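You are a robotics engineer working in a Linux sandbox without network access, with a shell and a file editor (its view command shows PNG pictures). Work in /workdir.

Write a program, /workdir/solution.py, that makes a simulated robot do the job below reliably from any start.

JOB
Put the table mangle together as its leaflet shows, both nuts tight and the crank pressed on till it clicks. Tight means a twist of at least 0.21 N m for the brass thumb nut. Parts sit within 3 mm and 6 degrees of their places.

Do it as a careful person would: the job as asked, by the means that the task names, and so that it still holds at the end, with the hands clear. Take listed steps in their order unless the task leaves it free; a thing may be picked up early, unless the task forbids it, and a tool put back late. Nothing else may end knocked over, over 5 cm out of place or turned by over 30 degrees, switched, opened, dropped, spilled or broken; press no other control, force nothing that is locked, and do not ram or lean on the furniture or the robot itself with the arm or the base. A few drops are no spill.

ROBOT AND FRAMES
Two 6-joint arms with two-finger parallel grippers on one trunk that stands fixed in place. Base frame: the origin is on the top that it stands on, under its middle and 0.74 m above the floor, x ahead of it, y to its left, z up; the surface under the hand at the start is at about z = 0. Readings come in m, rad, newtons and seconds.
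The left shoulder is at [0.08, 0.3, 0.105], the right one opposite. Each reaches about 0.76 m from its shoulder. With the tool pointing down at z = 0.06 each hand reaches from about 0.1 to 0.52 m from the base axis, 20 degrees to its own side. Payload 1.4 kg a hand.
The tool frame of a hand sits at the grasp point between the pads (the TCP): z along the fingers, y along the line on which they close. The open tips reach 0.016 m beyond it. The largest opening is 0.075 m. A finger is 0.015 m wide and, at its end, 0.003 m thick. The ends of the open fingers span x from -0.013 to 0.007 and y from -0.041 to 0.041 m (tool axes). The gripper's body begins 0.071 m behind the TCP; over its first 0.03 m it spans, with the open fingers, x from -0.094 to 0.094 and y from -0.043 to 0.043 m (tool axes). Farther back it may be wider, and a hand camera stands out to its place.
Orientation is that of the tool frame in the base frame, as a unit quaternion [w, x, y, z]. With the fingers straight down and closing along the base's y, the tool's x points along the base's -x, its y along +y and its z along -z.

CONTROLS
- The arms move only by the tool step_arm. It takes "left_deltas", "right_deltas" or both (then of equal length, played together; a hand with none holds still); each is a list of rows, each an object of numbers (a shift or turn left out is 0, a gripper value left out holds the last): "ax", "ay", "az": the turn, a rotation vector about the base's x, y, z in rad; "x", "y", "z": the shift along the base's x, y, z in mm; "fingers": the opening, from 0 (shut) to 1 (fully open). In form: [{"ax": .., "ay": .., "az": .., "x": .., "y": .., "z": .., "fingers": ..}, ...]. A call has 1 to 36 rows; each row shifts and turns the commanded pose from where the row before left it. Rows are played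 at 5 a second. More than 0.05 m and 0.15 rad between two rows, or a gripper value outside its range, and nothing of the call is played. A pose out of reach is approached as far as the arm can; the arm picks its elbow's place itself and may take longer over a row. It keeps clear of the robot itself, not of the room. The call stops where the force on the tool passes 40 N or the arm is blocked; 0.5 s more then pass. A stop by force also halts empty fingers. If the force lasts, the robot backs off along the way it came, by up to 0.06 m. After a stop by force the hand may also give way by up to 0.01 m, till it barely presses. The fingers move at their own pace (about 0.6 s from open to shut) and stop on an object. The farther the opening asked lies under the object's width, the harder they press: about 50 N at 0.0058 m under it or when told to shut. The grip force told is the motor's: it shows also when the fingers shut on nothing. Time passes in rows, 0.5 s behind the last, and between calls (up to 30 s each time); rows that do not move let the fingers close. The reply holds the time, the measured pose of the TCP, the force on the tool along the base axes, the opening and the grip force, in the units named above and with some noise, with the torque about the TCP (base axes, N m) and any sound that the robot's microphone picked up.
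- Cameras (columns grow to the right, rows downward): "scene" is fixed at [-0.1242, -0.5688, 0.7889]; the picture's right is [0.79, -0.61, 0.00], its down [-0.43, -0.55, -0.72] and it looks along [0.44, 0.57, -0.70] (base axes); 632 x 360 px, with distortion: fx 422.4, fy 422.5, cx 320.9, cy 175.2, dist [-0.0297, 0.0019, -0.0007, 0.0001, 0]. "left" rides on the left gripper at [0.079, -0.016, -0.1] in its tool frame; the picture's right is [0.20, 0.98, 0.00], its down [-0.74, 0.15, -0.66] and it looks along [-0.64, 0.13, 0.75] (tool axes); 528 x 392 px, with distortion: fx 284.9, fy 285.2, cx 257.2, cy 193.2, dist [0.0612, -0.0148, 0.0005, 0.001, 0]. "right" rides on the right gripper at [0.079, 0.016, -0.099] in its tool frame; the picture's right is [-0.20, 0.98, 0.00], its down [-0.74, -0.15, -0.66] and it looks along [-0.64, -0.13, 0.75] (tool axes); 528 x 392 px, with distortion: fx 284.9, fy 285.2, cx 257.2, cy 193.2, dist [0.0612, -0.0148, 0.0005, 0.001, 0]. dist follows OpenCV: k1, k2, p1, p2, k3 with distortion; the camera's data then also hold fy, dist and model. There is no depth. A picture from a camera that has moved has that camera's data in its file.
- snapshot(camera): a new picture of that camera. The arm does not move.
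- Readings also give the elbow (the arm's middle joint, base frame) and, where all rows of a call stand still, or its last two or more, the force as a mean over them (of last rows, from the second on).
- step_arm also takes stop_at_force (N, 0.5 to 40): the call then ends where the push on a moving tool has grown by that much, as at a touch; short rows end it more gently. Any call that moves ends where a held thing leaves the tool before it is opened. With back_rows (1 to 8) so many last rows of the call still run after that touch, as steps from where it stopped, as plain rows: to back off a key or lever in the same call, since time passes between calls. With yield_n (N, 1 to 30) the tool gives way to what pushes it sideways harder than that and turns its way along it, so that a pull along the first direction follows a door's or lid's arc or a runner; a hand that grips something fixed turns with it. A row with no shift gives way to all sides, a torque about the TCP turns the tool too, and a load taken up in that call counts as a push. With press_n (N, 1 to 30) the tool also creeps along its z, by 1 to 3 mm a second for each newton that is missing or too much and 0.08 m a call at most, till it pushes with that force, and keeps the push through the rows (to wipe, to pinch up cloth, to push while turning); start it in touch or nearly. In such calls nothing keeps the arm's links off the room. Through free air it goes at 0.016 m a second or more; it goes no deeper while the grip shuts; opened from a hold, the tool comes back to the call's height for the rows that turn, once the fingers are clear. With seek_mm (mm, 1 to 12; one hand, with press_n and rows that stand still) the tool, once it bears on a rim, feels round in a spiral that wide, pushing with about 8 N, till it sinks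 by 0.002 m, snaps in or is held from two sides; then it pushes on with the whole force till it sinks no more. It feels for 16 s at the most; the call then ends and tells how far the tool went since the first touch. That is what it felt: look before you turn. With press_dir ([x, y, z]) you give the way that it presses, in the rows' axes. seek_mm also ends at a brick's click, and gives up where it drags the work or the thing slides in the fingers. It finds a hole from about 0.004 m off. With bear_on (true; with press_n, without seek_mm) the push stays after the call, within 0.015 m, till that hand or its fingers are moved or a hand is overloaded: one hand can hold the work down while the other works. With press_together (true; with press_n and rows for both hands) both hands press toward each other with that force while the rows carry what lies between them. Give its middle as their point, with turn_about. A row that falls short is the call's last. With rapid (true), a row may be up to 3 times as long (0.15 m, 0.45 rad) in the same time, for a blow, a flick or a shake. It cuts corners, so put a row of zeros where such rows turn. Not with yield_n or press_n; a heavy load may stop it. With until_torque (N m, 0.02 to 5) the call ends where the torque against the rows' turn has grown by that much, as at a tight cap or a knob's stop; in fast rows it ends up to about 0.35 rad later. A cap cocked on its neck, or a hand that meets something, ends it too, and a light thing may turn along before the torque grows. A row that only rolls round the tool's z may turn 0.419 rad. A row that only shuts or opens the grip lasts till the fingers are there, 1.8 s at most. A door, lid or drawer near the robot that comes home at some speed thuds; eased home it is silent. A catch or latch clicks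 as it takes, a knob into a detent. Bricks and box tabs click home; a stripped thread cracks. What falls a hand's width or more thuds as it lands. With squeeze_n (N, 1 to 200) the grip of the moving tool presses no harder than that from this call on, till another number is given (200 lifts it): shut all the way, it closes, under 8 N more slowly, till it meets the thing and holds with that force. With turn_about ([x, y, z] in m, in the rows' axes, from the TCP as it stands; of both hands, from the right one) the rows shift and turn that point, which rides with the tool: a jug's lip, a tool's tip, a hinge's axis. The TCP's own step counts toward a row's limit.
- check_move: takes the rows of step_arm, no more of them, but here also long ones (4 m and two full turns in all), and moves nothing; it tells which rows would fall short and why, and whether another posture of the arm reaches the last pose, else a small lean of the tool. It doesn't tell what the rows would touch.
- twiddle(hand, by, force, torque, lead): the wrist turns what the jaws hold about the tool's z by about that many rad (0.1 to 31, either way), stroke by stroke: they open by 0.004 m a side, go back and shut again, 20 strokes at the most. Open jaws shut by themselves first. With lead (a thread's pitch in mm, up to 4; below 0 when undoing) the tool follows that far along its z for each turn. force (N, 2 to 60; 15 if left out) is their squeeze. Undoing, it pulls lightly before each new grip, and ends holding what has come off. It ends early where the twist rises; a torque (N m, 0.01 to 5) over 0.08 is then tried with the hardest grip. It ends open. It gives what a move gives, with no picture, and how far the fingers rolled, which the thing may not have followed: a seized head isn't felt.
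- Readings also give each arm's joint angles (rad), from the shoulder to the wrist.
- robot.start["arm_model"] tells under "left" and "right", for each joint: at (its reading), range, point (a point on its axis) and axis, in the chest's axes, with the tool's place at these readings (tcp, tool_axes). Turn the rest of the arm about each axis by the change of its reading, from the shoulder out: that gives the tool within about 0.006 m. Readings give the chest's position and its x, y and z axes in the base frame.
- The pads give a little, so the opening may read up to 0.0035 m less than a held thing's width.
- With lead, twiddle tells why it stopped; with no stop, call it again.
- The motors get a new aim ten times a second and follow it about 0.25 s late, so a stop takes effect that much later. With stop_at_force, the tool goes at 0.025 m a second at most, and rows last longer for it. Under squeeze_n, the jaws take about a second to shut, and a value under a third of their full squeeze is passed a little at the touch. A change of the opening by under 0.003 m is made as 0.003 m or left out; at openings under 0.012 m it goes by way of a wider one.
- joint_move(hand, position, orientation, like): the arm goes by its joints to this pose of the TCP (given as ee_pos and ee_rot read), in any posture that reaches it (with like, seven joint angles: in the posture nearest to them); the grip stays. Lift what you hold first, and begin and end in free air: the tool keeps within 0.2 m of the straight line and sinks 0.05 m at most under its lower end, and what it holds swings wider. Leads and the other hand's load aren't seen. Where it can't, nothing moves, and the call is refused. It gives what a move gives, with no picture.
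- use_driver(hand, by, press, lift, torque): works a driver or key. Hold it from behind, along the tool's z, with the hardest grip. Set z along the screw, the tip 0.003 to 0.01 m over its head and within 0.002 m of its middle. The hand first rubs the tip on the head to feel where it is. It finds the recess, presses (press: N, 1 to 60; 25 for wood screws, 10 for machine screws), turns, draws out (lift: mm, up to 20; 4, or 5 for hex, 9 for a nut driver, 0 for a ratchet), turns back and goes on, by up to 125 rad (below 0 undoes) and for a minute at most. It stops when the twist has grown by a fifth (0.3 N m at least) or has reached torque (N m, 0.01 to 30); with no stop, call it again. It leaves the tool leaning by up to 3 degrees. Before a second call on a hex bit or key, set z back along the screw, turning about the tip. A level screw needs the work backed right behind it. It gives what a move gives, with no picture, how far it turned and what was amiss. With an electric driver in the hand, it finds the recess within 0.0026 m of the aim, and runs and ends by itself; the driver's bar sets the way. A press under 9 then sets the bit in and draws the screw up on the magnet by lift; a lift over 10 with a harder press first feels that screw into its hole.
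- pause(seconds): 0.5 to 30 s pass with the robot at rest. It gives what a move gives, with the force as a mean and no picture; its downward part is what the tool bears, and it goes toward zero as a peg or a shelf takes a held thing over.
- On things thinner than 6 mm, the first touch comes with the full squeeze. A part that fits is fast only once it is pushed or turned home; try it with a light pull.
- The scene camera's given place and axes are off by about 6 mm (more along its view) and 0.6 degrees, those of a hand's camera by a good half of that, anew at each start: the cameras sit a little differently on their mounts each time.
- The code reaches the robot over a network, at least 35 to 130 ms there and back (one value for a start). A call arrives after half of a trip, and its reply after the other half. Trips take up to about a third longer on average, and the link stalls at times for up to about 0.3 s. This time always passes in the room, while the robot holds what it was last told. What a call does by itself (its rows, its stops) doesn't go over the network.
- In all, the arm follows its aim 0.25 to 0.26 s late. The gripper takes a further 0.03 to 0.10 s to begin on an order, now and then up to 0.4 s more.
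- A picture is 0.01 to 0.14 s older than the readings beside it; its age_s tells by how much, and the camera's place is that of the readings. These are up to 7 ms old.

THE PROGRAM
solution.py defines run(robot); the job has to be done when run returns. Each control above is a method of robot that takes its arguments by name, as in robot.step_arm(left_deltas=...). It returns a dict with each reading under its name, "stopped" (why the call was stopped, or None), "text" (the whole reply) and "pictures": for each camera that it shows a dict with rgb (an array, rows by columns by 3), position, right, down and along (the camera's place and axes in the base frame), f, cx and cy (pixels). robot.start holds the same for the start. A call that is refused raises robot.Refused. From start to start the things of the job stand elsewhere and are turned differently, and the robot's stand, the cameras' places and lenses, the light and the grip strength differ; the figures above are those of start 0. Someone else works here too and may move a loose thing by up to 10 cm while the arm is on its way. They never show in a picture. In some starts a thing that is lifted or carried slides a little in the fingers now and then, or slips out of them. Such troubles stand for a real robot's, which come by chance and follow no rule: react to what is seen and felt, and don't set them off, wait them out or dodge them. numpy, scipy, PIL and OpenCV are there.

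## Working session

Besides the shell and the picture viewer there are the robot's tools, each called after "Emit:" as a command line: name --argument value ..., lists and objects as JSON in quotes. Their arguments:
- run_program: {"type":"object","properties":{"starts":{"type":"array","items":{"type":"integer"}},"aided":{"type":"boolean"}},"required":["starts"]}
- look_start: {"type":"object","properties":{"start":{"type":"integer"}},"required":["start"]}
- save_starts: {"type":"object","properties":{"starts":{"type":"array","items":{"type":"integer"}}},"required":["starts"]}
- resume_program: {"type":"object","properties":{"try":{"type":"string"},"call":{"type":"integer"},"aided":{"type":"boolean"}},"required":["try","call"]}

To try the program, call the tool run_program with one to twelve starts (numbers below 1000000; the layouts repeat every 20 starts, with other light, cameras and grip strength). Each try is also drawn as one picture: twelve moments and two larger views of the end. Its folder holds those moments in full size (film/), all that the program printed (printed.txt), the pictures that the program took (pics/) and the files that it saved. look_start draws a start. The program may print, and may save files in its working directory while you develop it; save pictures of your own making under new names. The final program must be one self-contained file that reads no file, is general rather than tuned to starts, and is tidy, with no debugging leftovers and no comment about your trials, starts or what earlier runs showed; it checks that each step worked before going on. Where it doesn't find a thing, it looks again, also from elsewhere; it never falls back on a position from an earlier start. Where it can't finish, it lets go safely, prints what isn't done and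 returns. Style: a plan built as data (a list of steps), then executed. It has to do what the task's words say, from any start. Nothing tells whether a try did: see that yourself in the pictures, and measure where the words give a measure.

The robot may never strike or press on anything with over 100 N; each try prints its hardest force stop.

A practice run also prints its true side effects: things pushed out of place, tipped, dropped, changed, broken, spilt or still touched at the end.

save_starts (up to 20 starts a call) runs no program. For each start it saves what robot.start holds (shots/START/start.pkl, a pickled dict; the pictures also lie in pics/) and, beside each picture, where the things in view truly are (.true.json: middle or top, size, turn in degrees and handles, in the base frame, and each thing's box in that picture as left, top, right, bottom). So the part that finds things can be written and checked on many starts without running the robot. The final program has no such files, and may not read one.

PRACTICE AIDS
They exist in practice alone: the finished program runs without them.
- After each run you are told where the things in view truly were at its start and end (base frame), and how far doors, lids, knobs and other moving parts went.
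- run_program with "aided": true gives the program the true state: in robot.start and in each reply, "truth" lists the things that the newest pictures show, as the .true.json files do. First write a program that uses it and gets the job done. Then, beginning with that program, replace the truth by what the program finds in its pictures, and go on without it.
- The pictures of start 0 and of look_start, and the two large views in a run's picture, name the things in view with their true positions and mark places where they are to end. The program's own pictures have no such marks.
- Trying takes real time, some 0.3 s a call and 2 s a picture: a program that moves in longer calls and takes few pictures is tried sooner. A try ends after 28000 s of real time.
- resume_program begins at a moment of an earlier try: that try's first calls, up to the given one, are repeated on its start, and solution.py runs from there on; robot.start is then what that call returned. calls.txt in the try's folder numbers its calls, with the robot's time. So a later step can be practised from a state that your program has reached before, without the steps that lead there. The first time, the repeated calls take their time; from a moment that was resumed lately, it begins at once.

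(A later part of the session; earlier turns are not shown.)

```bash
cd /workdir; cat src/20_models.py; grep -n "^def hand_balls" -B28 -A22 src/10_geometry.py src/40_arm.py src/50_belief.py | cut -d- -f3- | cut -c1-170; cat src/40_arm.py | sed -n 1,116p | grep -v "^$" | head -70
```

```text
# ----------------------------------------------------------------------------
# The mangle. The frame's origin is under its middle, y runs along the rollers
# to the left, x from the front board to the rear one.
# ----------------------------------------------------------------------------

POST_Y, POST_TOP, STUD_X, STUD_TOP, PILLAR_TOP = 124.0, 122.6, 22.5, 182.0, 155.0
PIN_X, PIN_Y, SHELF_TOP, PIN_TOP = 48.0, 75.0, 66.6, 79.5
BASE_TOP, CRADLE_X, CRADLE_Z = 14.0, 38.0, 32.0
HANDLE = np.array([62.0, -55, 0])
BOTH = (-1, 1)


def frame_solid():
    top, bead = BASE_TOP, 6.5
    a, b = 77.7 - bead, 145.1 - bead
    pieces = [box((-a, a), (-b, b), (0, top), "green", True)]
    for s in BOTH:
        pieces += [Rod((s * a, -b, 8.9), (s * a, b, 8.9), bead, "green", True),
                   Rod((-a, s * b, 8.9), (a, s * b, 8.9), bead, "green", True),
                   box((-14.5, 14.5), (s * 112.3, s * 135.6), (top, 49), "green"),
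                   Rod((-s * STUD_X, s * POST_Y, PILLAR_TOP), (-s * STUD_X, s * POST_Y, STUD_TOP), 2.7, "steel")]
        for t in BOTH:
            pillar, pin = np.array([t * STUD_X, s * POST_Y, 0]), np.array([t * PIN_X, s * PIN_Y, 0])
            pieces += [box((t * 14.5, t * 30.5), (s * 112.3, s * 135.6), (top, POST_TOP), "green"),
                       box((t * 6.7, t * 14.5), (s * 112.3, s * 115.4), (49, POST_TOP), "green"),
                       box((t * 6.7, t * 14.5), (s * 132.5, s * 135.6), (49, POST_TOP), "green"),
                       prism([(t * 30.5, top), (t * 56, top), (t * 30.5, 47)], (s * 112.3, s * 135.6), "green"),
                       Rod(pillar + POST_TOP * Z, pillar + PILLAR_TOP * Z, 6.1, "steel"),
                       box((t * 32.1, t * 71.7), (s * 66.25, s * 83.75), (62.5, SHELF_TOP), "green"),
                       Rod(pin + SHELF_TOP * Z, pin + (PIN_TOP - 2) * Z, 3.7, "steel", True),
                       Rod(pin + (PIN_TOP - 2) * Z, pin + PIN_TOP * Z, 2.9, "steel"),
                       Rod(pin + top * Z, pin + 62.5 * Z, 6.85, "green", True)]
    return Solid(pieces, 3.5)


def notched(plain, open_side, colour):
    """A slide block from its plain face to the face with the shaft's notch."""
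    deep = math.copysign(6.3, open_side - plain)
    floor, knee = open_side - deep, open_side - 0.62 * deep
    pieces = [box((-13.5, 13.5), (-7.5, 7.5), (plain, floor), colour)]
    for t in BOTH:
        pieces += [prism([(t * 13.5, floor), (t * 13.5, knee), (t * 4.7, knee), (t * 1.6, floor)], (-7.5, 7.5), colour),
                   prism([(t * 13.5, knee), (t * 13.5, open_side), (t * 6.3, open_side), (t * 4.7, knee)],
                         (-7.5, 7.5), colour)]
    return pieces


def roller_solid(colour, right_end, stub=()):
    return Solid([Rod(-110 * Y, 110 * Y, 22, colour), Rod(110 * Y, 140 * Y, 5.6, "steel"),
                  Rod(-110 * Y, -right_end * Y, 5.6, "steel"), *stub], 3)


def beam_solid():
    rib = Hull([(x, s * y, z) for x in (-6.8, 6.8) for s in BOTH for y, z in ((84, 10), (45, 32))], "green")
    holes = [bore((-s * STUD_X, s * POST_Y, 10), Z, 3.5) for s in BOTH]
    return Solid([box((-30, 30), (-138, 138), (0, 10), "green"), rib, *holes], 3)


def board_solid():
    holes = [bore((-4, s * PIN_Y, 8), Z, 4.5) for s in BOTH]
    return Solid([box((-25, 25), (-100, 100), (0, 8), "wood"), box((13.5, 25), (-60, 60), (8, 22), "wood"), *holes], 2.5)


def crank_solid():
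    """The origin is the mouth of the bore, which opens toward y; the arm points along x."""
    ys = np.linspace(24, 76.5, 14)
    radii = np.interp((ys[1:] + ys[:-1]) / 2, (24, 40, 56, 68, 76.5), (7.3, 9.8, 11, 10.6, 6))
    handle = [Rod((62, -start, 0), (62, -end, 0), radius, "handle", blended=end < ys[-1])
              for start, end, radius in zip(ys, ys[1:], radii)]
    return Solid([Rod(0 * Y, -24 * Y, 11, "green"), box((0, 68), (-15.2, -24), (-6, 6), "green"),
                  bore(0 * Y, Y, 4.6), *handle], 1.8)


def rest_solid():
    rails = [box((-58.4, 58.4), (s * 119.2, s * 128.7), (6, 26), "wood") for s in BOTH]
    lugs = [box((x - 3.8, x + 3.8), (s * 119.2, s * 128.7), (26, 36), "wood") for s in BOTH for x in (-49, -27, 27, 49)]
    return Solid([box((-62.7, 62.7), (-165, 165), (5.3, 6), "wood"), *rails, *lugs], 4)


FRAME, REST, BEAM, BOARD, CRANK = frame_solid(), rest_solid(), beam_solid(), board_solid(), crank_solid()
BEARING = Solid(notched(0, 24, "bronze"), 1.3)
BLOCK = Solid(notched(26.5, 0, "white") + [Rod(26.5 * Z, 35.8 * Z, 4.5, "white", True), Rod(35.8 * Z, 38 * Z, 3.1, "white")], 1.3)
SPRING = Solid([Rod(0.1 * Z, 25.9 * Z, 8.0, "red")], 1.0, outlined=True)
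NUT = Solid([Rod(6 * Z, 16 * Z, 14, "brass"), Rod(0 * Z, 6 * Z, 7, "brass"), bore(16 * Z, Z, 3)], 1.5)
WOOD_ROLLER = roller_solid("wood", 140)
RUBBER_ROLLER = roller_solid("blue", 146, [Rod(-146 * Y, -162 * Y, 4, "steel")])
LADEN_REST = Solid(REST.pieces + [piece.moved(shift(-CRADLE_X, 0, CRADLE_Z)) for piece in WOOD_ROLLER.pieces], 4)
               Rod((-15, 0, -114), (100, 0, -108), 22, "grey")], 50)


def finger_balls():
    """Balls (x, y, z, radius) that fill the finger whose pad lies at y = 0."""
    balls = []
    for z, far, radius in ((13, -8, 2), (9.5, -11, 2), (5.5, -14, 2.3), (1, -17, 2.7), (-5, -22, 3.2), (-12, -28, 3.8),
                           (-21, -36, 5.5), (-32, -50, 8), (-45, -76, 10.5), (-59, -98, 13.5)):
        balls += [(x, radius, z, radius) for x in spread(far + radius, 8 - radius, 1.7 * radius)]
    return np.array(balls)


def ball_row(start, end, radius):
    count = int(np.linalg.norm(np.subtract(end, start)) / radius) + 2
    return [(*point, radius) for point in np.linspace(start, end, count)]


FINGER_BALLS = finger_balls()
LINK_BALLS = {
    1: np.array(ball_row((0, 0, 110), (0, 0, 215), 36) + [(0, 0, UPPER, 48)]),
    2: np.array(ball_row((-60, 0, 40), (-60, 0, 245), 33) + [(-55, 0, 30, 44)]),
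    3: np.array(ball_row((0, 0, 0), (-45, 0, 40), 36) + [(-66, 0, 74, 42)]),
    5: np.array(ball_row((0, 0, 0), (0, 0, 60), 36)),
}
BASE_BALLS = np.array(ball_row((0, 0, 20), (0, 0, 70), 44) + [(20, y, 105, 38) for y in (-14, 14)])


@lru_cache(maxsize=None)
src/40_arm.py:111:def hand_balls(hand, gap):
    palm = [(x, y, -80, 13) for x in spread(-83, -1, 21) for y in spread(-31, 31, 23)]
    camera = camera_mount(hand)
    bracket = ball_row((-15, 0, -116), camera[:3, 3] - 14 * camera[:3, 2], 11) + [(*apply(camera, -12 * Z), 19)]
    fingers = [(FINGER_BALLS + (0, gap / 2, 0, 0)) * (1, s, 1, 1) for s in BOTH]
    return np.vstack([*fingers, palm, bracket])
# ----------------------------------------------------------------------------
# The arm: kinematics and shape. Joints: base, shoulder, elbow, pitch, yaw, roll.
# ----------------------------------------------------------------------------
SIDE = {"left": 1, "right": -1}
UPPER, FORE, BEND = 264.0, math.hypot(245, 60), math.atan2(60, 245)
LINKS = np.array([(0, 0, 0), (20, 0, 105), (0, 0, UPPER), (-60, 0, 245), (0, 0, 74), (0, 0, 0), (44, 0, 166.4)])
AXES = (2, 1, 1, 1, 0, 2)
LOWEST = np.array([-2.58, -1.535, BEND + 0.22, -1.535, -1.535, -2.059])
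HIGHEST = np.array([2.58, 2.059, 3.054, 1.535, 1.535, 2.059])
FULL_GAP, TIP = 75.0, 15.0
def arm_base(hand):
    return shift(60, 300 * SIDE[hand], 0)
def camera_mount(hand):
    mount = shift(79.2, -16 * SIDE[hand], -99.6)
    mount[:3, :3] = Rotation.from_euler("xyz", [-41.107, 0, 90 - 11.7 * SIDE[hand]], degrees=True).as_matrix()
    return mount
def link_poses(base, joints):
    """The poses of the six links and of the tool, for one set of joint angles or a stack of them."""
    joints = np.asarray(joints, float)
    cos, sin = np.cos(joints), np.sin(joints)
    pose, poses = base, []
    for k, axis in enumerate(AXES):
        i, j = (axis + 1) % 3, (axis + 2) % 3
        step = np.tile(shift(*LINKS[k]), joints.shape[:-1] + (1, 1))
        step[..., i, i] = step[..., j, j] = cos[..., k]
        step[..., j, i], step[..., i, j] = sin[..., k], -sin[..., k]
        pose = pose @ step
        poses.append(pose)
    return poses + [pose @ shift(*LINKS[6])]
def solve_joints(base, tool):
    """Joint angles for a tool pose or a stack of them; nan where the arm is too short."""
    tool = inverse(base) @ tool
    wrist = tool[..., :3, 3] - tool[..., :3, :3] @ LINKS[6]
    swing = np.arctan2(wrist[..., 1], wrist[..., 0])
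    cos, sin = np.cos(swing)[..., None], np.sin(swing)[..., None]
    out, side = cos * tool[..., 0, :] + sin * tool[..., 1, :], cos * tool[..., 1, :] - sin * tool[..., 0, :]
    pitch = np.arctan2(out[..., 2], tool[..., 2, 2]) % (2 * math.pi)
    far = np.hypot(wrist[..., 0], wrist[..., 1]) - LINKS[1, 0] - LINKS[4, 2] * np.sin(pitch)
    high = wrist[..., 2] - LINKS[1, 2] - LINKS[4, 2] * np.cos(pitch)
    cosine = (far ** 2 + high ** 2 - UPPER ** 2 - FORE ** 2) / (2 * UPPER * FORE)
    elbow = np.arccos(np.where(np.abs(cosine) < 1, cosine, np.nan))
    shoulder = np.arctan2(far, high) - np.arctan2(FORE * np.sin(elbow), UPPER + FORE * np.cos(elbow))
    return np.stack([swing, shoulder, elbow + BEND, pitch - shoulder - elbow - BEND,
                     -np.arcsin(np.clip(side[..., 2], -1, 1)), np.arctan2(side[..., 0], side[..., 1])], -1)
def joint_room(joints):
    """How far the joints are from their limits, the stretched arm and the wrist's dead point."""
    room = np.minimum(joints - LOWEST, HIGHEST - joints).min(-1)
    room = np.minimum(room, np.minimum(0.8 * (joints[..., 2] - BEND - 0.36), 1.4 - np.abs(joints[..., 4])))
    return np.nan_to_num(room, nan=-9.0)
def finger_pieces(side, gap):
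    def section(z, near, outer):
        part = (9.8 - z) / 66.8
        return [(x, y, z) for x in (near, -6 - 62 * part) for y in (-0.8 + 3.9 * part, outer)]
    tip = [(x, y, z) for x, z in ((7.9, 13.2), (-6, 9.8)) for y in (-0.8, 2.4)]
    knee, root = section(-13, 7.7, 7.2), section(-55.1, 7.9, 24.5)
    foot = [(x, y, -64) for x in (7.9, -68) for y in (4.1, 24.5)]
    return [Hull((np.array(corners) + gap / 2 * Y) * (1, side, 1), "grey") for corners in (tip + knee, knee + root + foot)]
@lru_cache(maxsize=None)
def fingers_solid(gap):
    return Solid(finger_pieces(1, gap) + finger_pieces(-1, gap), 2.5)
OWN_PALM = Solid([box((-94, 12), (-75, 75), (-110, -62), "grey")], 50)
WRIST = Solid([box((-96, 12), (-45, 45), (-95, -62), "grey"), Rod((-44, 0, -95), (-44, 0, -200), 36, "grey"),
               Rod((-15, 0, -114), (100, 0, -108), 22, "grey")], 50)
def finger_balls():
    """Balls (x, y, z, radius) that fill the finger whose pad lies at y = 0."""
    balls = []
    for z, far, radius in ((13, -8, 2), (9.5, -11, 2), (5.5, -14, 2.3), (1, -17, 2.7), (-5, -22, 3.2), (-12, -28, 3.8),
                           (-21, -36, 5.5), (-32, -50, 8), (-45, -76, 10.5), (-59, -98, 13.5)):
        balls += [(x, radius, z, radius) for x in spread(far + radius, 8 - radius, 1.7 * radius)]
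    return np.array(balls)
```

```bash
cd /workdir; export OMP_NUM_THREADS=1; sed -n 60,130p src/75_finding.py; awk '/STEP 19/{f=1} f' runs/026_start139/log.txt | grep "PLAN\|STEP\|TROUBLE\|REL\|thing\|AGREED\|SAYS" | cut -c1-190 | head -50; ls runs/026_start139/ck_* runs/026_start139/film
```

```text
    shot, back, matches = picture.shot, inverse(picture.camera), []
    steps = np.arange(-20, 20, 1.2 * np.linalg.norm(apply(back, point)) / shot.focal[0])
    moves = np.stack(np.meshgrid(steps, steps, [0]), -1).reshape(-1, 3)
    for angle in kind.headings(kind.rests[rest], 10):
        pose = shift(*point) @ turn(Z, angle) @ kind.rests[rest]
        edges = visible_edges(shot, kind.solid, back @ pose, most=60)
        if len(edges.points) > FEW_EDGES:
            x, y = edges.normals.T
            grain = sample(shot.grain, shot.project(apply(back @ pose, edges.points) + (moves @ back[:3, :3].T)[:, None]))
            scores = (grain * np.c_[x * x - y * y, 2 * x * y]).sum(2).mean(1)
            matches.append((scores.max(), shift(*moves[scores.argmax()]) @ pose))
    poses = [pose for score, pose in sorted(matches, key=lambda match: -match[0]) if score > 0.17]
    return poses[:1] + [pose for pose in poses if apart(pose, kind.nearest(poses[0], pose))[1] > 25 * DEG][:1]


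def slant(kind):
    """The covariance, round a level pose, of a part that may lean on something."""
    return Part(kind).wobble(np.r_[3, 3, 3, 1.2 / np.sqrt(kind.solid.spans)])


def credit(picture, kind, pose, fit):
    """The share of a part's edges that a fit has found, lessened where little of the part shows."""
    seen = apply(inverse(picture.camera) @ pose, kind.load)
    shown = (picture.shot.shows(seen) & unblocked(picture.others, seen)).mean()
    share = fit.weakest + 0.05 if kind.size < 50 else fit.support
    return share * min(1.0, fit.count / (25 + kind.size / 3), shown / (0.8 if kind.size < 250 else 0.6))


def try_level(picture, kind, pose):
    """Fit a lying part to the edges near a guess; returns the share of its edges found and the better pose."""
    (shot, camera, others), middle = picture, shift(*apply(pose, kind.middle))
    tilt, rise = (2.5, 7) if kind is FRAMES else (0.7, min(2.5, kind.size / 60))
    sigma = sigmas((2 + kind.size / 40, 2 + kind.size / 40, rise), (tilt, tilt, 2 + 200 / kind.size))

    def moved(values):
        return middle @ motion(values) @ inverse(middle) @ pose

    fit = fit_edges(shot, lambda v: [(kind.solid, inverse(camera) @ moved(v))], np.diag(sigma ** 2), others)
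    ray = middle[:3, 3] + fit.values[:3] - camera[:3, 3]
    better = moved(np.r_[fit.values[:3] - ray * fit.values[2] / min(ray[2], -60), 0, 0, fit.values[5]])
    return credit(picture, kind, better, fit), better


def try_leaning(picture, kind, pose):
    """The same for a part that may lean on something."""
    fit = best_fit(picture.shot, kind.solid, inverse(picture.camera) @ pose, slant(kind), picture.others, 0.65)
    better = pose @ motion(fit.values)
    return credit(picture, kind, better, fit), better


def try_both_ways(attempt, picture, kind, pose):
    """The same for a part that may also lie the other way round; in doubt it faces as it is to be fitted."""
    support, better = attempt(picture, kind, pose)
    pivot = shift(*(kind.solid.pieces[0].corners.mean(0) if kind in ROLLERS else kind.middle))
    twin = better @ pivot @ turn(pose[2, :3], math.pi) @ inverse(pivot)
    if apart(kind.nearest(twin, better), better)[1] < 0.3:
        return support, better
    return max([attempt(picture, kind, each) for each in (better, twin)], key=lambda tried: tried[0] + 0.02 * tried[1][0, 0])


def try_all_round(pictures, kind, pose):
    """The same for several pictures, which correct the pose one after the other."""
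    noise = Part(kind).wobble(sigmas(1.2, 0.6))
    doubt, credits = 0.2 * slant(kind) + 3 * noise, []
    for picture in pictures * 2:
        seen = inverse(picture.camera) @ pose
        fit = fit_edges(picture.shot, lambda v: [(kind.solid, seen @ motion(v))], doubt + noise, picture.others)
        pose, doubt = pose @ motion(fit.values), np.linalg.inv(np.linalg.inv(doubt + noise) + 0.1 * fit.information)
        credits.append(credit(picture, kind, pose, fit))
    return np.mean(credits[len(pictures):]), pose

STEP 19 fit the crank #1201 t2109
  PLAN 1.9 RR [(186, -505, 10)] w22 pick 15/0.60 seat 25/0.28
  PLAN 1.4 RR [(186, -505, 10)] w22 pick held seat 25/0.28
  PLAN 0.8 R [] w22 pick 20/0.41 seat 20/0.25
  PLAN 0.4 R [] w22 pick held seat 23/0.23
  REL in crank [   1.1 -149.5  101.7] [-0.3  0.1 -0.3]
   #1259 t2196 SAYS ['stopped in row 7 (right hand): the held thing left the tool; the commanded pose is now the measured one']
TROUBLE #1259 fit the crank: stopped in row 7 (right hand): the held thing left the tool; the commanded pose is now the measured one 
<run_path>.Dropped: stopped in row 7 (right hand): the held thing left the tool; the commanded pose is now the measured one
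   AGREED [1268, 1270, 1272] crank 10.5s ['[ 458.7 -126.6   15.1] [ -43.2 -168.1  -22.5]']
TROUBLE #1272 fit the crank: no way to bring the crank to its place 
   AGREED [1274, 1277, 1279] crank 11.4s ['[ 457.8 -127.1   16.8] [ -43.  -165.1  -28.3]']
TROUBLE #1279 fit the crank: no way to bring the crank to its place 
   AGREED [1281, 1283, 1285] crank 11.8s ['[ 458.6 -128.1   15.8] [ -42.7 -166.6  -25.8]']
TROUBLE #1285 fit the crank: no way to bring the crank to its place 
   AGREED [1288, 1290, 1293] crank 10.8s ['[ 457.6 -127.3   17.5] [ -43.7 -166.6  -26.1]']
TROUBLE #1293 fit the crank: no way to bring the crank to its place 
   AGREED [1295, 1297, 1299] crank 11.4s ['[ 458.7 -127.2   15.4] [ -42.7 -166.2  -26.1]']
TROUBLE #1299 fit the crank: no way to bring the crank to its place 
   AGREED [1301, 1303, 1307] crank 11.1s ['[ 457.5 -127.3   17.6] [ -43.7 -166.8  -25.5]']
TROUBLE #1307 fit the crank: no way to bring the crank to its place 
   AGREED [1309, 1311, 1313] crank 11.5s ['[ 458.  -127.2   15.1] [ -42.8 -166.9  -25. ]']
TROUBLE #1313 fit the crank: no way to bring the crank to its place 
   AGREED [1315, 1318, 1320] crank 9.8s ['[ 457.5 -127.2   15.7] [ -43.1 -165.1  -27.5]']
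TROUBLE #1320 fit the crank: no way to bring the crank to its place 
   AGREED [1323, 1326, 1328] crank 9.7s ['[ 458.7 -128.2   15.6] [ -42.7 -166.6  -25.9]']
TROUBLE #1328 fit the crank: no way to bring the crank to its place 
   thing frame [453.1  25.4  -0. ] [ 0.   0.  -6.6]
   thing roller rest [266.5  13.7   0. ] [0. 0. 2.]
   thing bearing [   0. -124.   34.] [ -0.  -0. 180.]
   thing bearing [  0. 124.  34.] [ -0.  -0. 180.]
   thing wooden roller [ 0.  0. 58.] [ -0.  149.9   0. ]
   thing rubber roller [  0.   0. 102.] [ -0.  149.8   0. ]
   thing pressure block [  -0. -124.  102.] [ -0.  -0. 180.]
   thing pressure block [  0. 124. 102.] [ -0.  -0. 180.]
   thing spring [  -0.  -124.   128.5] [   0.    -0.  -165.1]
   thing spring [  0.  124.  128.5] [  0.   -0.  165.1]
   thing top beam [  0.   0. 155.] [ -0.  -0. 180.]
   thing nut [  22.9 -124.3  165.1] [  -0.1   -1.8 -150.3]
   thing nut [-22.5 123.9 165.3] [  0.7   1.3 165.1]
   thing feed board [-52.    0.   66.6] [ -0.  -0. 180.]
   thing feed board [52.   0.  66.6] [0. 0. 0.]
   thing crank [ 458.8 -128.3   15.7] [ -42.7 -166.8  -25.9]
runs/026_start139/ck_1.pkl
runs/026_start139/ck_10.pkl
runs/026_start139/ck_11.pkl
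runs/026_start139/ck_12.pkl
runs/026_start139/ck_13.pkl
runs/026_start139/ck_14.pkl
runs/026_start139/ck_15.pkl
runs/026_start139/ck_16.pkl
runs/026_start139/ck_17.pkl
runs/026_start139/ck_18.pkl
runs/026_start139/ck_19.pkl
runs/026_start139/ck_2.pkl
runs/026_start139/ck_3.pkl
runs/026_start139/ck_4.pkl
runs/026_start139/ck_5.pkl
runs/026_start139/ck_6.pkl
runs/026_start139/ck_7.pkl
runs/026_start139/ck_8.pkl
runs/026_start139/ck_9.pkl

runs/026_start139/film:
00_0s.png
01_58s.png
02_111s.png
03_206s.png
04_370s.png
05_599s.png
06_833s.png
07_1150s.png
08_1417s.png
09_1747s.png
10_2043s.png
11_2473s.png
```

```bash
cd /workdir; export OMP_NUM_THREADS=1; grep -n "#124[0-9]\|#125[0-9]\|#126[0-3]" runs/026_start139/log.txt | cut -c1-175 | sed 's/dq.*F /F /' | tail -42; cat dev/sf.py; python3 dev/sf.py 026_start139 3 1.1 400 1257 1258 1268 1270 1272 1274
```

```text
2763:      play #1240 r 28 off [-0.5 -0.7 -2.4] dq [-0.05 -0.02  0.52 -0.33  0.13  0.27] push [ 1  1 -1  1 -1  1] c [-0.01  0.61 -0.83  0.85 -0.24 -0.17] w [0.14 0.35 0.21 0.1
2764:    #1241 r frame sup 0.54 n 45 fit [-1.2  0.6  0.7] [0.1 0.1 0.1] d 318
2765:    #1241 r crank sup 0.55 n 211 fit [-0.3  0.6 -2. ] [1.3 0.4 0.5] d 157
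2766:      play #1242 r 1 off [-0.2  0.2 -1.7] dq [ 0.02  0.19  0.1  -0.04 -0.04  0.08] push [ 1 -1 -1  1  1  1] c [-0.06  0.53 -0.87  0.85 -0.22 -0.19] w [0.14 0.36 0.21 0.14
2767:    #1243 r frame sup 0.55 n 47 fit [-0.1 -0.2 -0. ] [-0.  0.  0.] d 318
2768:    #1243 r crank sup 0.63 n 213 fit [-1.  -0.  -2.1] [0.4 1.5 0.5] d 158
2769:      play #1244 l 27 off [ 2.   2.9 -4.2] dq [ 0.31 -0.13  0.86 -0.2  -0.11  0.05] push [-1  1  1 -1  1 -1] c [-0.12  0.32 -0.53  0.45 -0.11 -0.05] w [0.14 0.25 0.28 0.2
2770:      play #1245 l 1 off [ 0.2  0.4 -0. ] dq [ 0.01 -0.   -0.04  0.12 -0.12 -0.08] push [-1  1 -1  1  1 -1] c [-0.07  0.33 -0.53  0.42 -0.06 -0.04] w [0.14 0.25 0.28 0.27
2771:      play #1246 r 1 off [ 1.  -0.2 -0.4] dq [ 0.06  0.13 -0.22 -0.08  0.27 -0.1 ] push [-1 -1  1 -1  1  1] c [-0.07  0.51 -0.83  0.89 -0.23 -0.2 ] w [0.14 0.36 0.21 0.13
2772:    #1247 r frame sup 0.66 n 47 fit [-0.2 -0.6 -0.1] [-0.  0.  0.] d 319
2773:    #1247 r crank sup 0.63 n 214 fit [-0.7  0.2 -1.7] [0.3 1.3 0. ] d 159
2774:    #1248 l frame sup 0.91 n 20 fit [-0.2 -1.8  0.1] [-0.1  0.  -0.1] d 306
2775:    #1248 l crank sup 0.80 n 232 fit [ 3.1 -1.9 -4.3] [-2.7  1.3  0.3] d 238
2776:      play #1249 r 1 off [ 0.  -1.7  0.1] dq [-0.1   0.12 -0.38  0.46  0.4   0.15] push [ 1 -1  1 -1 -1  1] c [-0.07  0.52 -0.79  0.82 -0.29 -0.26] w [0.14 0.37 0.21 0.14
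2777:    #1250 r frame sup 0.63 n 70 fit [ 0.5 -0.7 -0.2] [-0.1  0.1 -0. ] d 319
2778:    #1250 r crank sup 0.60 n 214 fit [-0.2  0.1 -0.4] [ 0.7  0.8 -0.2] d 160
2779:    #1251 l frame sup 0.88 n 20 fit [-0.  -0.2  0.1] [-0.  0.  0.] d 305
2780:    #1251 l crank sup 0.67 n 228 fit [ 2.1 -0.5 -2.1] [-2.1  1.   0.9] d 236
2781:      play #1252 r 1 off [-0.2  0.2  0.7] dq [ 0.06  0.01 -0.23  0.3   0.11  0.17] push [ 1 -1  1 -1 -1  1] c [-0.11  0.54 -0.77  0.78 -0.3  -0.27] w [0.14 0.36 0.21 0.15
2782:      play #1253 r 1 off [-0.2  0.2  0.5] dq [ 0.06  0.06 -0.25  0.32  0.09  0.17] push [-1 -1  1 -1 -1 -1] c [-0.11  0.53 -0.75  0.74 -0.3  -0.3 ] w [0.14 0.36 0.21 0.15
2783:  #1253 t2188 above right off [-0.2  0.2  0.5] [-0.1  0.2 -0.1] F [ 0.8 -0.7 -1.2] gap 20.0 W 1.19
2784:      play #1254 r 5 off [-1.  -2.4  0.8] dq [-0.33 -0.12 -0.01  0.36 -0.01 -0.33] push [ 1 -1  1 -1 -1  1] c [-0.11  0.53 -0.75  0.74 -0.3  -0.3 ] w [0.14 0.36 0.21 0.15
2785:  #1254 t2190 work right off [-1.  -2.4  0.8] [-0.   0.1 -0. ] F [-2.3 -2.  -1.6] gap 20.0 W 1.19
2786:      play #1255 r 6 off [ 0.9 -1.6  0.7] dq [-0.16  0.06 -0.32  0.16  0.18 -0.  ] push [ 1  1 -1 -1  1  1] c [-0.11  0.53 -0.75  0.74 -0.3  -0.3 ] w [0.14 0.36 0.21 0.15
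2787:  #1255 t2191 work right off [ 0.9 -1.6  0.7] [-0.2 -0.1 -0.2] F [-5.7 -1.2 -2.3] gap 20.0 W 1.19
2788:    #1256 r frame sup 0.52 n 142 fit [-0.4  0.7  0.2] [ 0. -0. -0.] d 309
2789:    #1256 r crank sup 0.57 n 214 fit [-0.3 -0.1  0.2] [ 0.9  0.6 -0.1] d 161
2790:    #1257 l frame sup 0.91 n 19 fit [-0.1 -0.2  0. ] [-0.  0.  0.] d 306
2791:    #1257 l crank sup 0.67 n 210 fit [ 3.9 -2.  -1.4] [-1.8  0.5  0.1] d 232
2793:      fingers #1258 r to 0: 20.6 {'squeeze_n': 6} 10.6 
2794:   #1259 t2196 SAYS ['stopped in row 7 (right hand): the held thing left the tool; the commanded pose is now the measured one']
2795:TROUBLE #1259 fit the crank: stopped in row 7 (right hand): the held thing left the tool; the commanded pose is now the measured one 
2807:      fingers #1260 r to 28: 28.1 {} 0.0 
2808:      fingers #1261 r to 33: 33.1 {} 0.2 
2809:      play #1262 r 4 off [-0.9  1.3  0.7] dq [ 0.04  0.3  -0.46  0.61 -0.41 -0.46] push [-1  1 -1  1 -1 -1] c [-0.11  0.53 -0.75  0.74 -0.3  -0.3 ] w [0.14 0.36 0.21 0.15
2810:      play #1263 l 27 off [ 0.  -2.   2.7] dq [-1.24 -0.1  -0.46 -0.01 -0.96  0.27] push [ 1 -1 -1  1 -1  1] c [-0.06  0.45 -0.41  0.43  0.01 -0.33] w [0.14 0.23 0.28 0.2
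# sf.py run cols scale half n_name ... : show fits, cropped round the body
exec(open('/workdir/dev/lib.py').read())
def sol(k): return globals()[k] if isinstance(k,str) else fingers_solid(round(k,1))
def load(run,key):
    d=pickle.load(open(f'{run}/fits/{key}.pkl','rb'));shot=Shot(pickle.load(open(f'{run}/fits/{key.split("_")[0]}.pic','rb')))
    return d,shot,sol(d['solid']),[(sol(k),T) for k,T in d['others']]
if __name__=='__main__':
  run=glob.glob('/workdir/runs/'+sys.argv[1]+'*')[0];cols,sc,half=int(sys.argv[2]),float(sys.argv[3]),int(sys.argv[4]);ims=[]
  for key in sys.argv[5:]:
    plain=key.endswith('-');key=key.rstrip('-')
    key=key if '_' in key else [f.split('/')[-1][:-4] for f in sorted(glob.glob(f'{run}/fits/{key}_*.pkl'),key=lambda f:'frame' in f)][0]
    d,shot,so,others=load(run,key);e=visible_edges(shot,so,d['pose'],others,3000)
    c=np.clip(shot.size-shot.project(apply(d['pose'],so.corners.mean(0))),half,shot.size-half) if half else None
    im=draw(shot,[] if plain else [e],sc,None if c is None else (*(c-half),*(c+half)))
    cv2.putText(im,'%s %.2f'%(key,d['sup']),(3,14),0,.5,(255,255,255));ims.append(im)
  tile(ims,cols)Traceback (most recent call last):
  File "/workdir/dev/sf.py", line 11, in <module>
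    key=key if '_' in key else [f.split('/')[-1][:-4] for f in sorted(glob.glob(f'{run}/fits/{key}_*.pkl'),key=lambda f:'frame' in f)][0]
                               ~~~~~~~~~~~~~~~~~~~~~~~~~~~~~~~~~~~~~~~~~~~~~~~~~~~~~~~~~~~~~~~~~~~~~~~~~~~~~~~~~~~~~~~~~~~~~~~~~~~~~~~^^^
IndexError: list index out of range
```

View /workdir/v/a.png

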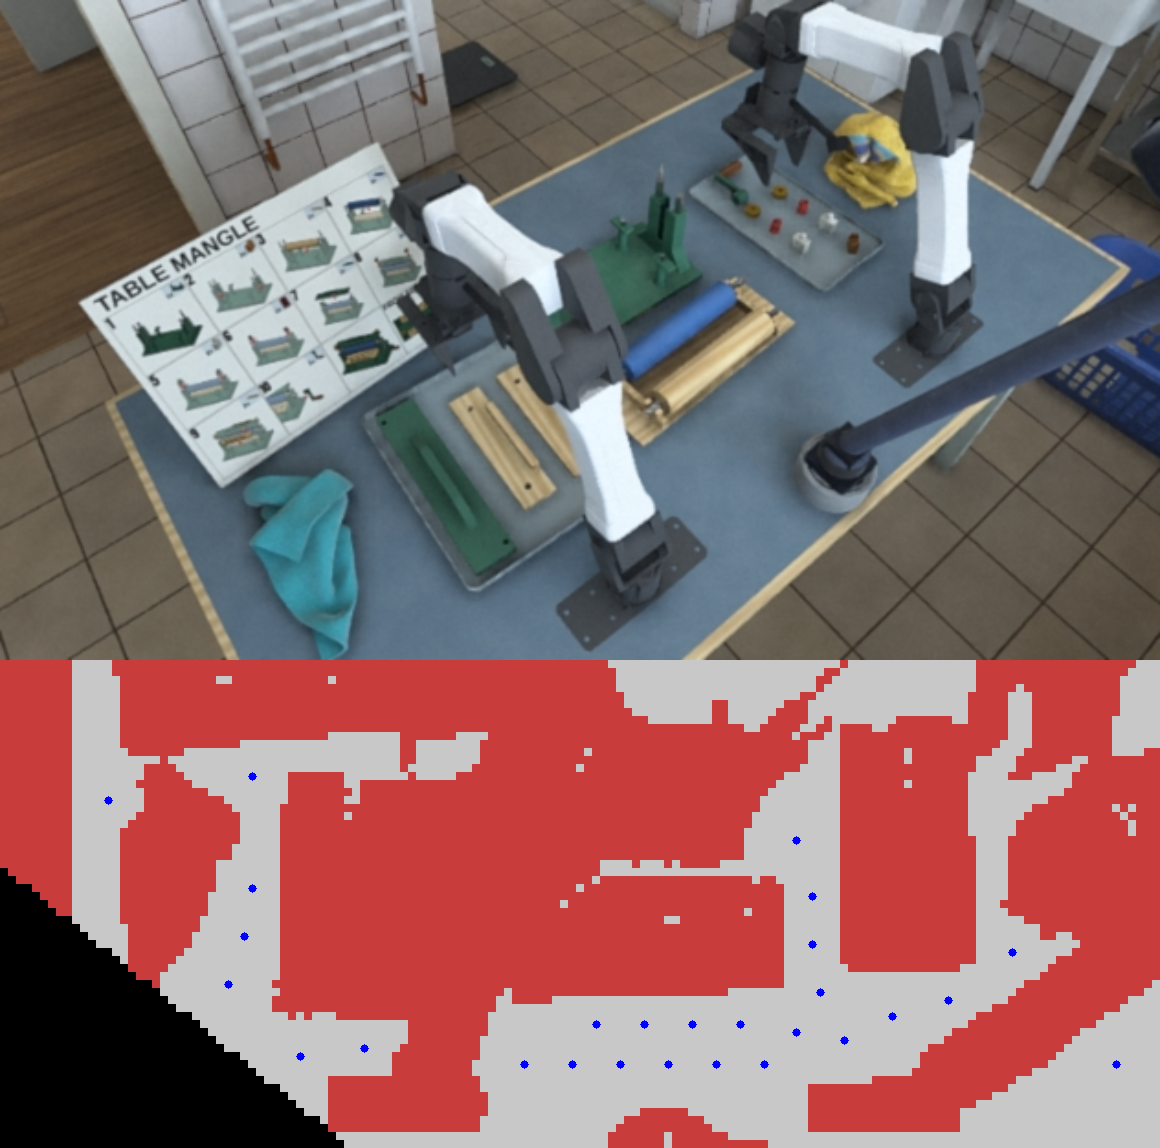

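```bash
cd /workdir; export OMP_NUM_THREADS=1; ls runs/026_start139/fits | grep "^12[4-9]\|^13" | grep -v pic | tr '\n' ' '; sed -i 's/shot=Shot(pickle.load(open(f.{run}\/fits\/{key.split("_")\[0\]}.pic.,.rb.)))/pic=pickle.load(open(f"{run}\/fits\/{key.split(chr(95))[0]}.pic","rb"));shot=Shot(pic,pic.get("gains",1.0))/' dev/sf.py; python3 dev/sf.py 026_start139 3 2.2 130 1248 1251 1257 1250 1256 1272 2>&1 | tail -3
```

```text
1241_crank.pkl 1241_frame.pkl 1243_crank.pkl 1243_frame.pkl 1247_crank.pkl 1247_frame.pkl 1248_crank.pkl 1248_frame.pkl 1250_crank.pkl 1250_frame.pkl 1251_crank.pkl 1251_frame.pkl 1256_crank.pkl 1256_frame.pkl 1257_crank.pkl 1257_frame.pkl 125_bearing.pkl 125_frame.pkl 1266_crank.pkl 1266_frame.pkl 1268_frame.pkl 1270_frame.pkl 1272_crank.pkl 1272_frame.pkl 1274_frame.pkl 1277_frame.pkl 1279_crank.pkl 1279_frame.pkl 1281_frame.pkl 1283_frame.pkl 1285_crank.pkl 1285_frame.pkl 1288_frame.pkl 1290_frame.pkl 1293_crank.pkl 1293_frame.pkl 1295_frame.pkl 1297_frame.pkl 1299_crank.pkl 1299_frame.pkl 1301_frame.pkl 1303_frame.pkl 1307_crank.pkl 1307_frame.pkl 1309_frame.pkl 1311_frame.pkl 1313_crank.pkl 1313_frame.pkl 1315_frame.pkl 1318_frame.pkl 1320_crank.pkl 1320_frame.pkl 1323_frame.pkl 1326_frame.pkl 1328_crank.pkl 1328_frame.pkl 133_bearing.pkl 139_bearing.pkl 
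```

View /workdir/v/a.png

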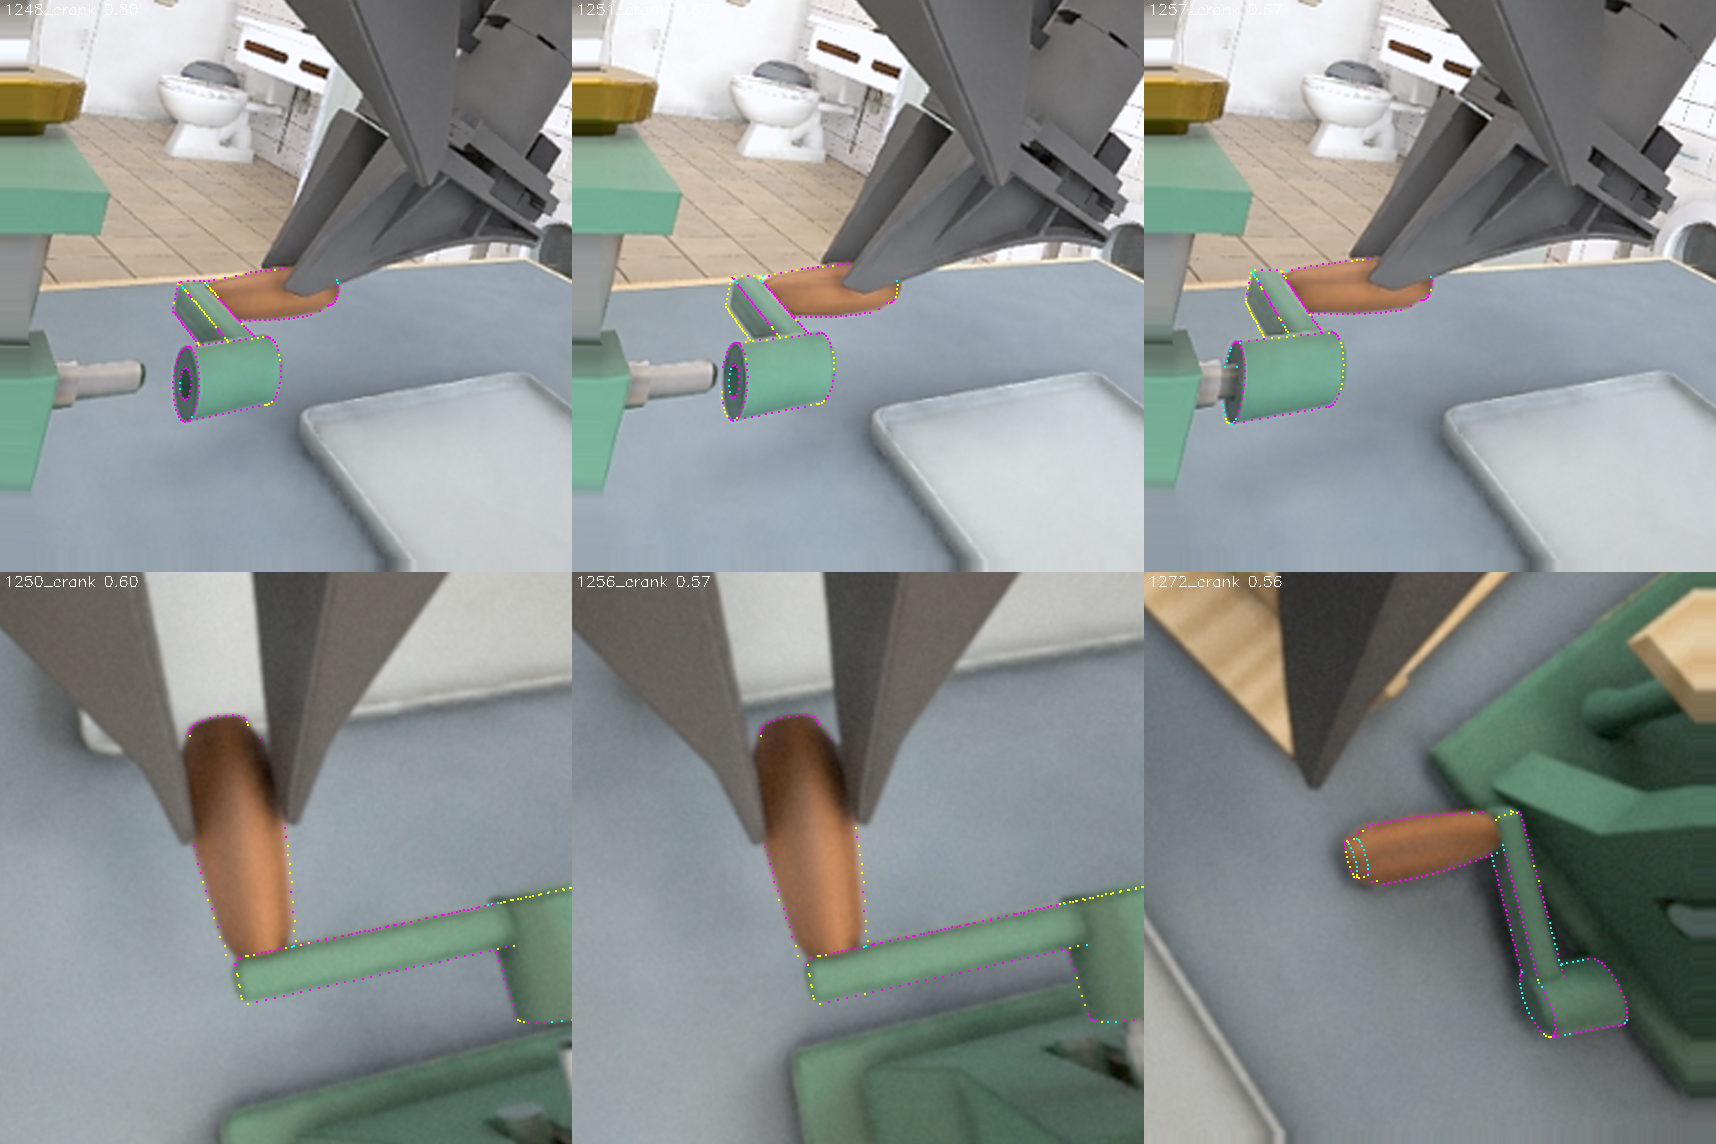

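```bash
cd /workdir; for r in runs/02[456]_*; do awk -v r=$(basename $r) '/^STEP/{s=$0} /^TROUBLE/{ if ($0 ~ /left the tool|slipped out/) {print r, substr($0,9,110); d=1} } /AGREED/{ if(d){print "      ",substr($0,1,130); d=0} }' $r/log.txt; done; echo; cat runs/026_*/log.txt | grep "^TROUBLE" | sed 's/^TROUBLE #[0-9]* //' | cut -c1-110 | sort | uniq -c | sort -rn; cat src/85_fastening.py
```

```text
024_start11 #90 fit the right bearing: stopped in row 6 (right hand): the held thing left the tool; the commanded pose is 
024_start4 #97 fit the right bearing: stopped in row 6 (right hand): the held thing left the tool; the commanded pose is 
024_start4 #249 fit the left bearing: stopped in row 7 (right hand): the held thing left the tool; the commanded pose is 
024_start8 #1320 fit the crank: stopped in row 8 (right hand): the held thing left the tool; the commanded pose is now th
025_start103 #1001 fit the rear feed board: stopped in row 7 (left hand): the held thing left the tool; the commanded pose 
          AGREED [1010, 1012, 1014] feed board 8.2s ['[283.7 554.2   4.4] [  0.5   0.1 -94. ]']
025_start103 #1128 fit the crank: stopped in row 6 (right hand): the held thing left the tool; the commanded pose is now th
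          AGREED [1134, 1137, 1139] crank 10.0s ['[ 459.8 -158.6   12.3] [ -0.5   1.1 -13.2]']
025_start110 #703 fit the left nut: the nut has slipped out 
          AGREED [742, 745, 747] nut 6.8s ['[ 316.8 -117.9   17. ] [ 120.7 -122.8   11.5]']
025_start110 #773 fit the left nut: the nut has slipped out 
          AGREED [800, 802, 804] nut 6.6s ['[334.7 -87.8  -3.4] [  -0.1   -4.7 -106.6]']
025_start118 #132 fit the left bearing: stopped in row 9 (right hand): the held thing left the tool; the commanded pose is 
          AGREED [140, 142, 145] bearing 12.9s ['[  97.2 -445.7   12.9] [ 71.1 -67.2  71.3]']
025_start118 #469 fit the top beam: stopped in row 9 (left hand): the held thing left the tool; the commanded pose is now t
          AGREED [479, 481, 484] top beam 4.9s ['[293.3 405.5   4.5] [ 0.4  0.  89.3]']
025_start118 #589 fit the left nut: stopped in row 6 (right hand): the held thing left the tool; the commanded pose is now 
          AGREED [595, 598, 600] nut 5.2s ['[ 406.5 -397.7    3.1] [-2.6 -4.  37.9]']
025_start118 #610 fit the left nut: stopped in row 6 (right hand): the held thing left the tool; the commanded pose is now 
          AGREED [618, 621, 623] nut 4.8s ['[ 405.3 -399.3    3.6] [ -0.1  -4.6 -20.5]']
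026_start139 #533 fit the top beam: stopped in row 4 (left hand): the held thing left the tool; the commanded pose is now t
          AGREED [539, 541, 543] top beam 6.5s ['[362.9 420.9   5.1] [ 0.1  0.2 90.9]']
026_start139 #1259 fit the crank: stopped in row 7 (right hand): the held thing left the tool; the commanded pose is now th
          AGREED [1268, 1270, 1272] crank 10.5s ['[ 458.7 -126.6   15.1] [ -43.2 -168.1  -22.5]']

     10 fit the rear feed board: no way to bring the feed board to its place 
      9 fit the crank: no way to bring the crank to its place 
      2 fit the rear feed board: there is something under the feed board 
      2 fit the left nut: no way to bring the nut to its place 
      2 fit the crank: the fingers did not close on the crank as they should 
      1 fit the top beam: stopped in row 4 (left hand): the held thing left the tool; the commanded pose is now the me
      1 fit the right spring: the spring is not where it was 
      1 fit the right bearing: the bearing is not where it was 
      1 fit the right bearing: no way to bring the bearing to its place 
      1 fit the left spring: the spring is not where it was 
      1 fit the left pressure block: the pressure block does not go in 
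      1 fit the left nut: the nut does not go in 
      1 fit the left bearing: no way to bring the bearing to its place 
      1 fit the front feed board: the feed board is not where it was 
      1 fit the crank: there is something under the crank 
      1 fit the crank: the crank is not where it was 
      1 fit the crank: stopped in row 7 (right hand): the held thing left the tool; the commanded pose is now the meas


# ----------------------------------------------------------------------------
# Screwing nuts down and pressing the crank on
# ----------------------------------------------------------------------------

NUT_PINCH = 14.0
FINGERTIP = np.array([4.0, 0, 13.5])
NUT_GAP, LIGHT_SQUEEZE, FIRM_SQUEEZE = 40.0, 12.0, 30.0
TIGHT_TWIST = 0.25
BACKING, HARDEST_PUSH = 12.0, 36.0
BEARING_STEP = 5 * DEG
Stroke = namedtuple("Stroke", "worth arm tool start sweep")


class Assembler(Fitter):
    def best_stroke(self, nut, seat):
        """The longest clockwise sweep that a hand can make round a stud at all the nut's heights, or the next best."""
        bearings = np.arange(0, -2 * math.pi, -BEARING_STEP)
        turns = np.array([turn(Z, bearing) for bearing in bearings])
        axes = [self.frame.placed() @ seat.pose @ shift(z=height) for height in (TIGHT_Z - THREAD_Z, 5)]
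        strokes = []
        for arm in self.arms.values():
            space = self.space(arm, (nut,), parked=True)
            for tilt in np.arange(-70, 71, 10) * DEG:
                tool = shift(z=NUT_PINCH) @ turn(Y, math.pi + tilt) @ shift(z=-PAD)
                joints = np.array([arm.solve(axis @ turns @ tool) for axis in axes])
                good = (arm.room(joints).min(0) > 0.08) & (np.abs(joints[..., 4]).max(0) < 1.15)
                if good.any():
                    good[good] = space.clearance(joints[:, good].reshape(-1, 6), 40).reshape(2, -1).min(0) > 2.5
                for first in np.flatnonzero(good & ~np.roll(good, 1)):
                    sweep = (np.roll(good, -first).argmin() - 1) * BEARING_STEP
                    spare = max(0.0, sweep - 2.6) / 2
                    strokes.append(Stroke(min(sweep, 2.6) - 0.3 * abs(tilt), arm, tool, bearings[first] - spare, sweep - 2 * spare))
        if not strokes:
            raise Trouble("the nut is out of reach")
        return sorted(strokes, key=lambda stroke: -stroke.worth)[self.attempt // 2 % len(strokes)]

    def on_nut(self, nut, seat, stroke, bearing, lift=0.0):
        height = relative(self.frame, nut)[2, 3] + lift
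        return self.frame.placed() @ shift(*seat.pose[:2, 3], height) @ turn(Z, bearing) @ stroke.tool

    def twist(self, arm, nut):
        """The torque against a clockwise turn of the nut, in N m."""
        lever = (arm.placed() - nut.placed())[:3, 3] / 1000
        return arm.torque[2] + np.cross(lever, arm.force)[2]

    def sweep(self, nut, seat, stroke, start, end, lift, **options):
        tools = [self.on_nut(nut, seat, stroke, bearing, lift) for bearing in spread(start, end, 0.12)[1:]]
        if tools:
            self.play(stroke.arm, stroke.arm.solve(np.array(tools)), **options)

    def tighten(self, seat):
        """Run a nut down its stud stroke by stroke, and turn it firmly till it stands the twist."""
        nut = next(part for part in self.parts if part.seat is seat)
        stroke = self.best_stroke(nut, seat)
        arm, end = stroke.arm, stroke.start - stroke.sweep
        way_in = max(np.linspace(stroke.start, end, 9), key=lambda bearing: arm.room(arm.solve(self.on_nut(nut, seat, stroke, bearing, 30))))
        self.park(self.other(arm))
        self.travel(arm, arm.solve(self.on_nut(nut, seat, stroke, way_in, 30)), NUT_GAP)
        arm.escape = arm.placed()
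        self.look(arm, nut)
        self.straight(arm, self.on_nut(nut, seat, stroke, way_in), 4)
        self.sweep(nut, seat, stroke, way_in, stroke.start, 0)
        free, squeeze, tight = [0.1], LIGHT_SQUEEZE, False
        for count in range(int(14 * math.pi / stroke.sweep) + 14):
            self.belief.widen(nut, nut.wobble(sigmas((0, 0, 0.4), 0)))
            self.look(arm, nut)
            self.settle(arm, self.on_nut(nut, seat, stroke, stroke.start), 0.8, 3)
            height = relative(self.frame, nut)[2, 3]
            if height < TIGHT_Z + 0.7 or count * stroke.sweep > 13 * math.pi:
                squeeze = min(max(FIRM_SQUEEZE, squeeze + 2), 45)
            self.set_fingers(arm, 0, squeeze_n=squeeze)
            if abs(arm.gap - 27.2) > 2.5:
                raise Trouble("the fingers did not close on the nut as they should")
            marks, twists = np.linspace(stroke.start, end, 3 if squeeze == LIGHT_SQUEEZE else 9), []
            for last, bearing in zip(marks, marks[1:]):
                self.sweep(nut, seat, stroke, last, bearing, -1.5, free=False)
                twists.append(self.twist(arm, nut))
                tight = squeeze > LIGHT_SQUEEZE and twists[-1] > np.median(free) + TIGHT_TWIST
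                if tight:
                    break
            self.note('k%d z %.1f sq %d twist %s' % (count, height, squeeze, np.round(twists, 2)), arm, arm.placed())
            free += twists * (squeeze == LIGHT_SQUEEZE)
            self.set_fingers(arm, NUT_GAP)
            if tight:
                break
            self.sweep(nut, seat, stroke, bearing, stroke.start, 0)
        self.look(arm, nut)
        self.straight(arm, self.on_nut(nut, seat, stroke, bearing, 10))
        self.sweep(nut, seat, stroke, bearing, way_in, 10)
        self.straight(arm, arm.escape)
        arm.escape = None
        if not tight or relative(self.frame, nut)[2, 3] > TIGHT_Z + 2.5:
            raise Trouble("the nut is not down and tight")

    def best_poke(self, arm, point, way):
        """The tool's pose for pushing at a point along a way with the shut fingertips."""
        level = shift(*point)
        level[:3, :3] = np.array([*across(way), way]).T
        tools = np.array([level @ turn(Z, bearing) @ turn(X, lean) @ turn(Z, roll) @ shift(*-FINGERTIP)
                          for bearing in np.arange(0, 360, 20) * DEG for lean in np.arange(5, 56, 10) * DEG
                          for roll in np.arange(0, 360, 20) * DEG])
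        joints = np.array([arm.solve(shift(*-back * way) @ tools) for back in (8, 30, -12)])
        rows = np.flatnonzero(arm.room(joints).min(0) > 0.12)
        leads = np.array([arm.lead(joints[0, row], 30 * way, FINGERTIP) for row in rows]).reshape(-1, 6)
        costs = np.linalg.norm(leads, axis=1) + (arm.room(joints[0, rows] + leads) < 0.05)
        rows, costs = rows[np.argsort(costs)[:80]], np.sort(costs)[:80]
        clear = self.space(arm, parked=True).clearance(joints[:2, rows].reshape(-1, 6), 0).reshape(2, -1).min(0) > 2.5
        if not clear.any():
            raise Blocked("no way to push there")
        return tools[rows[clear][0]]

    def touch(self, arm, body, point, way):
        """Set the shut fingertips against a point of a body; returns the tool's pose there."""
        tool = self.best_poke(arm, apply(body.placed(), point), way)
        self.travel(arm, arm.solve(shift(*-30 * way) @ tool), 0)
        arm.escape = arm.placed()
        for back in (14, 6):
            self.look(arm, body)
            tool = shift(*apply(body.placed(), point) - apply(tool, FINGERTIP)) @ tool
            self.settle(arm, shift(*-back * way) @ tool, loose=way)
        self.straight(arm, tool, 2, free=False)
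        return tool

    def push(self, arm, tool, way, start, end):
        """Change the force of fingertips that rest on something, in N."""
        joints = arm.solve(tool)
        leads = np.array([arm.lead(joints, force * way, FINGERTIP) for force in np.linspace(start, end, 5)[1:]])
        self.play(arm, [joints] * len(leads), free=False, leads=leads)

    def press_crank(self, seat):
        """Press the crank on till it clicks, while the other hand holds the frame against the push."""
        crank, way = next(part for part in self.parts if part.seat is seat), self.frame.placed()[:3, 1]
        left, right, backing = self.arms["left"], self.arms["right"], None
        if self.clicks:
            return
        self.park(right)
        with suppress(Blocked):
            backing = self.touch(left, self.frame, (-20, 135.6, 90), -way)
        if backing is None:
            self.park(left)
        tool = aim = self.touch(right, crank, -24 * Y, way)
        if backing is not None:
            self.push(left, backing, -way, 0, BACKING)
            self.note('back', left, backing)
        for force in spread(0, HARDEST_PUSH, 4)[1:]:
            self.push(right, aim, way, force - 4, force)
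            self.note('push %d' % force, right, tool)
            off = apply(right.placed() - tool, FINGERTIP)
            if self.clicks or off @ way > 14:
                break
            aim = shift(*-0.7 * (off - (off @ way) * way)) @ aim
        self.push(right, tool, way, force, 0)
        if backing is not None:
            self.push(left, backing, -way, BACKING, 0)
        self.recover(False)
        self.belief.widen(self.frame, self.frame.straying())
        self.belief.widen(crank, crank.wobble(seated_doubt(seat)))
        self.look(right, crank)
        self.save_rel('pressed', crank)
        if not self.clicks:
            raise Trouble("the crank has not clicked")
```

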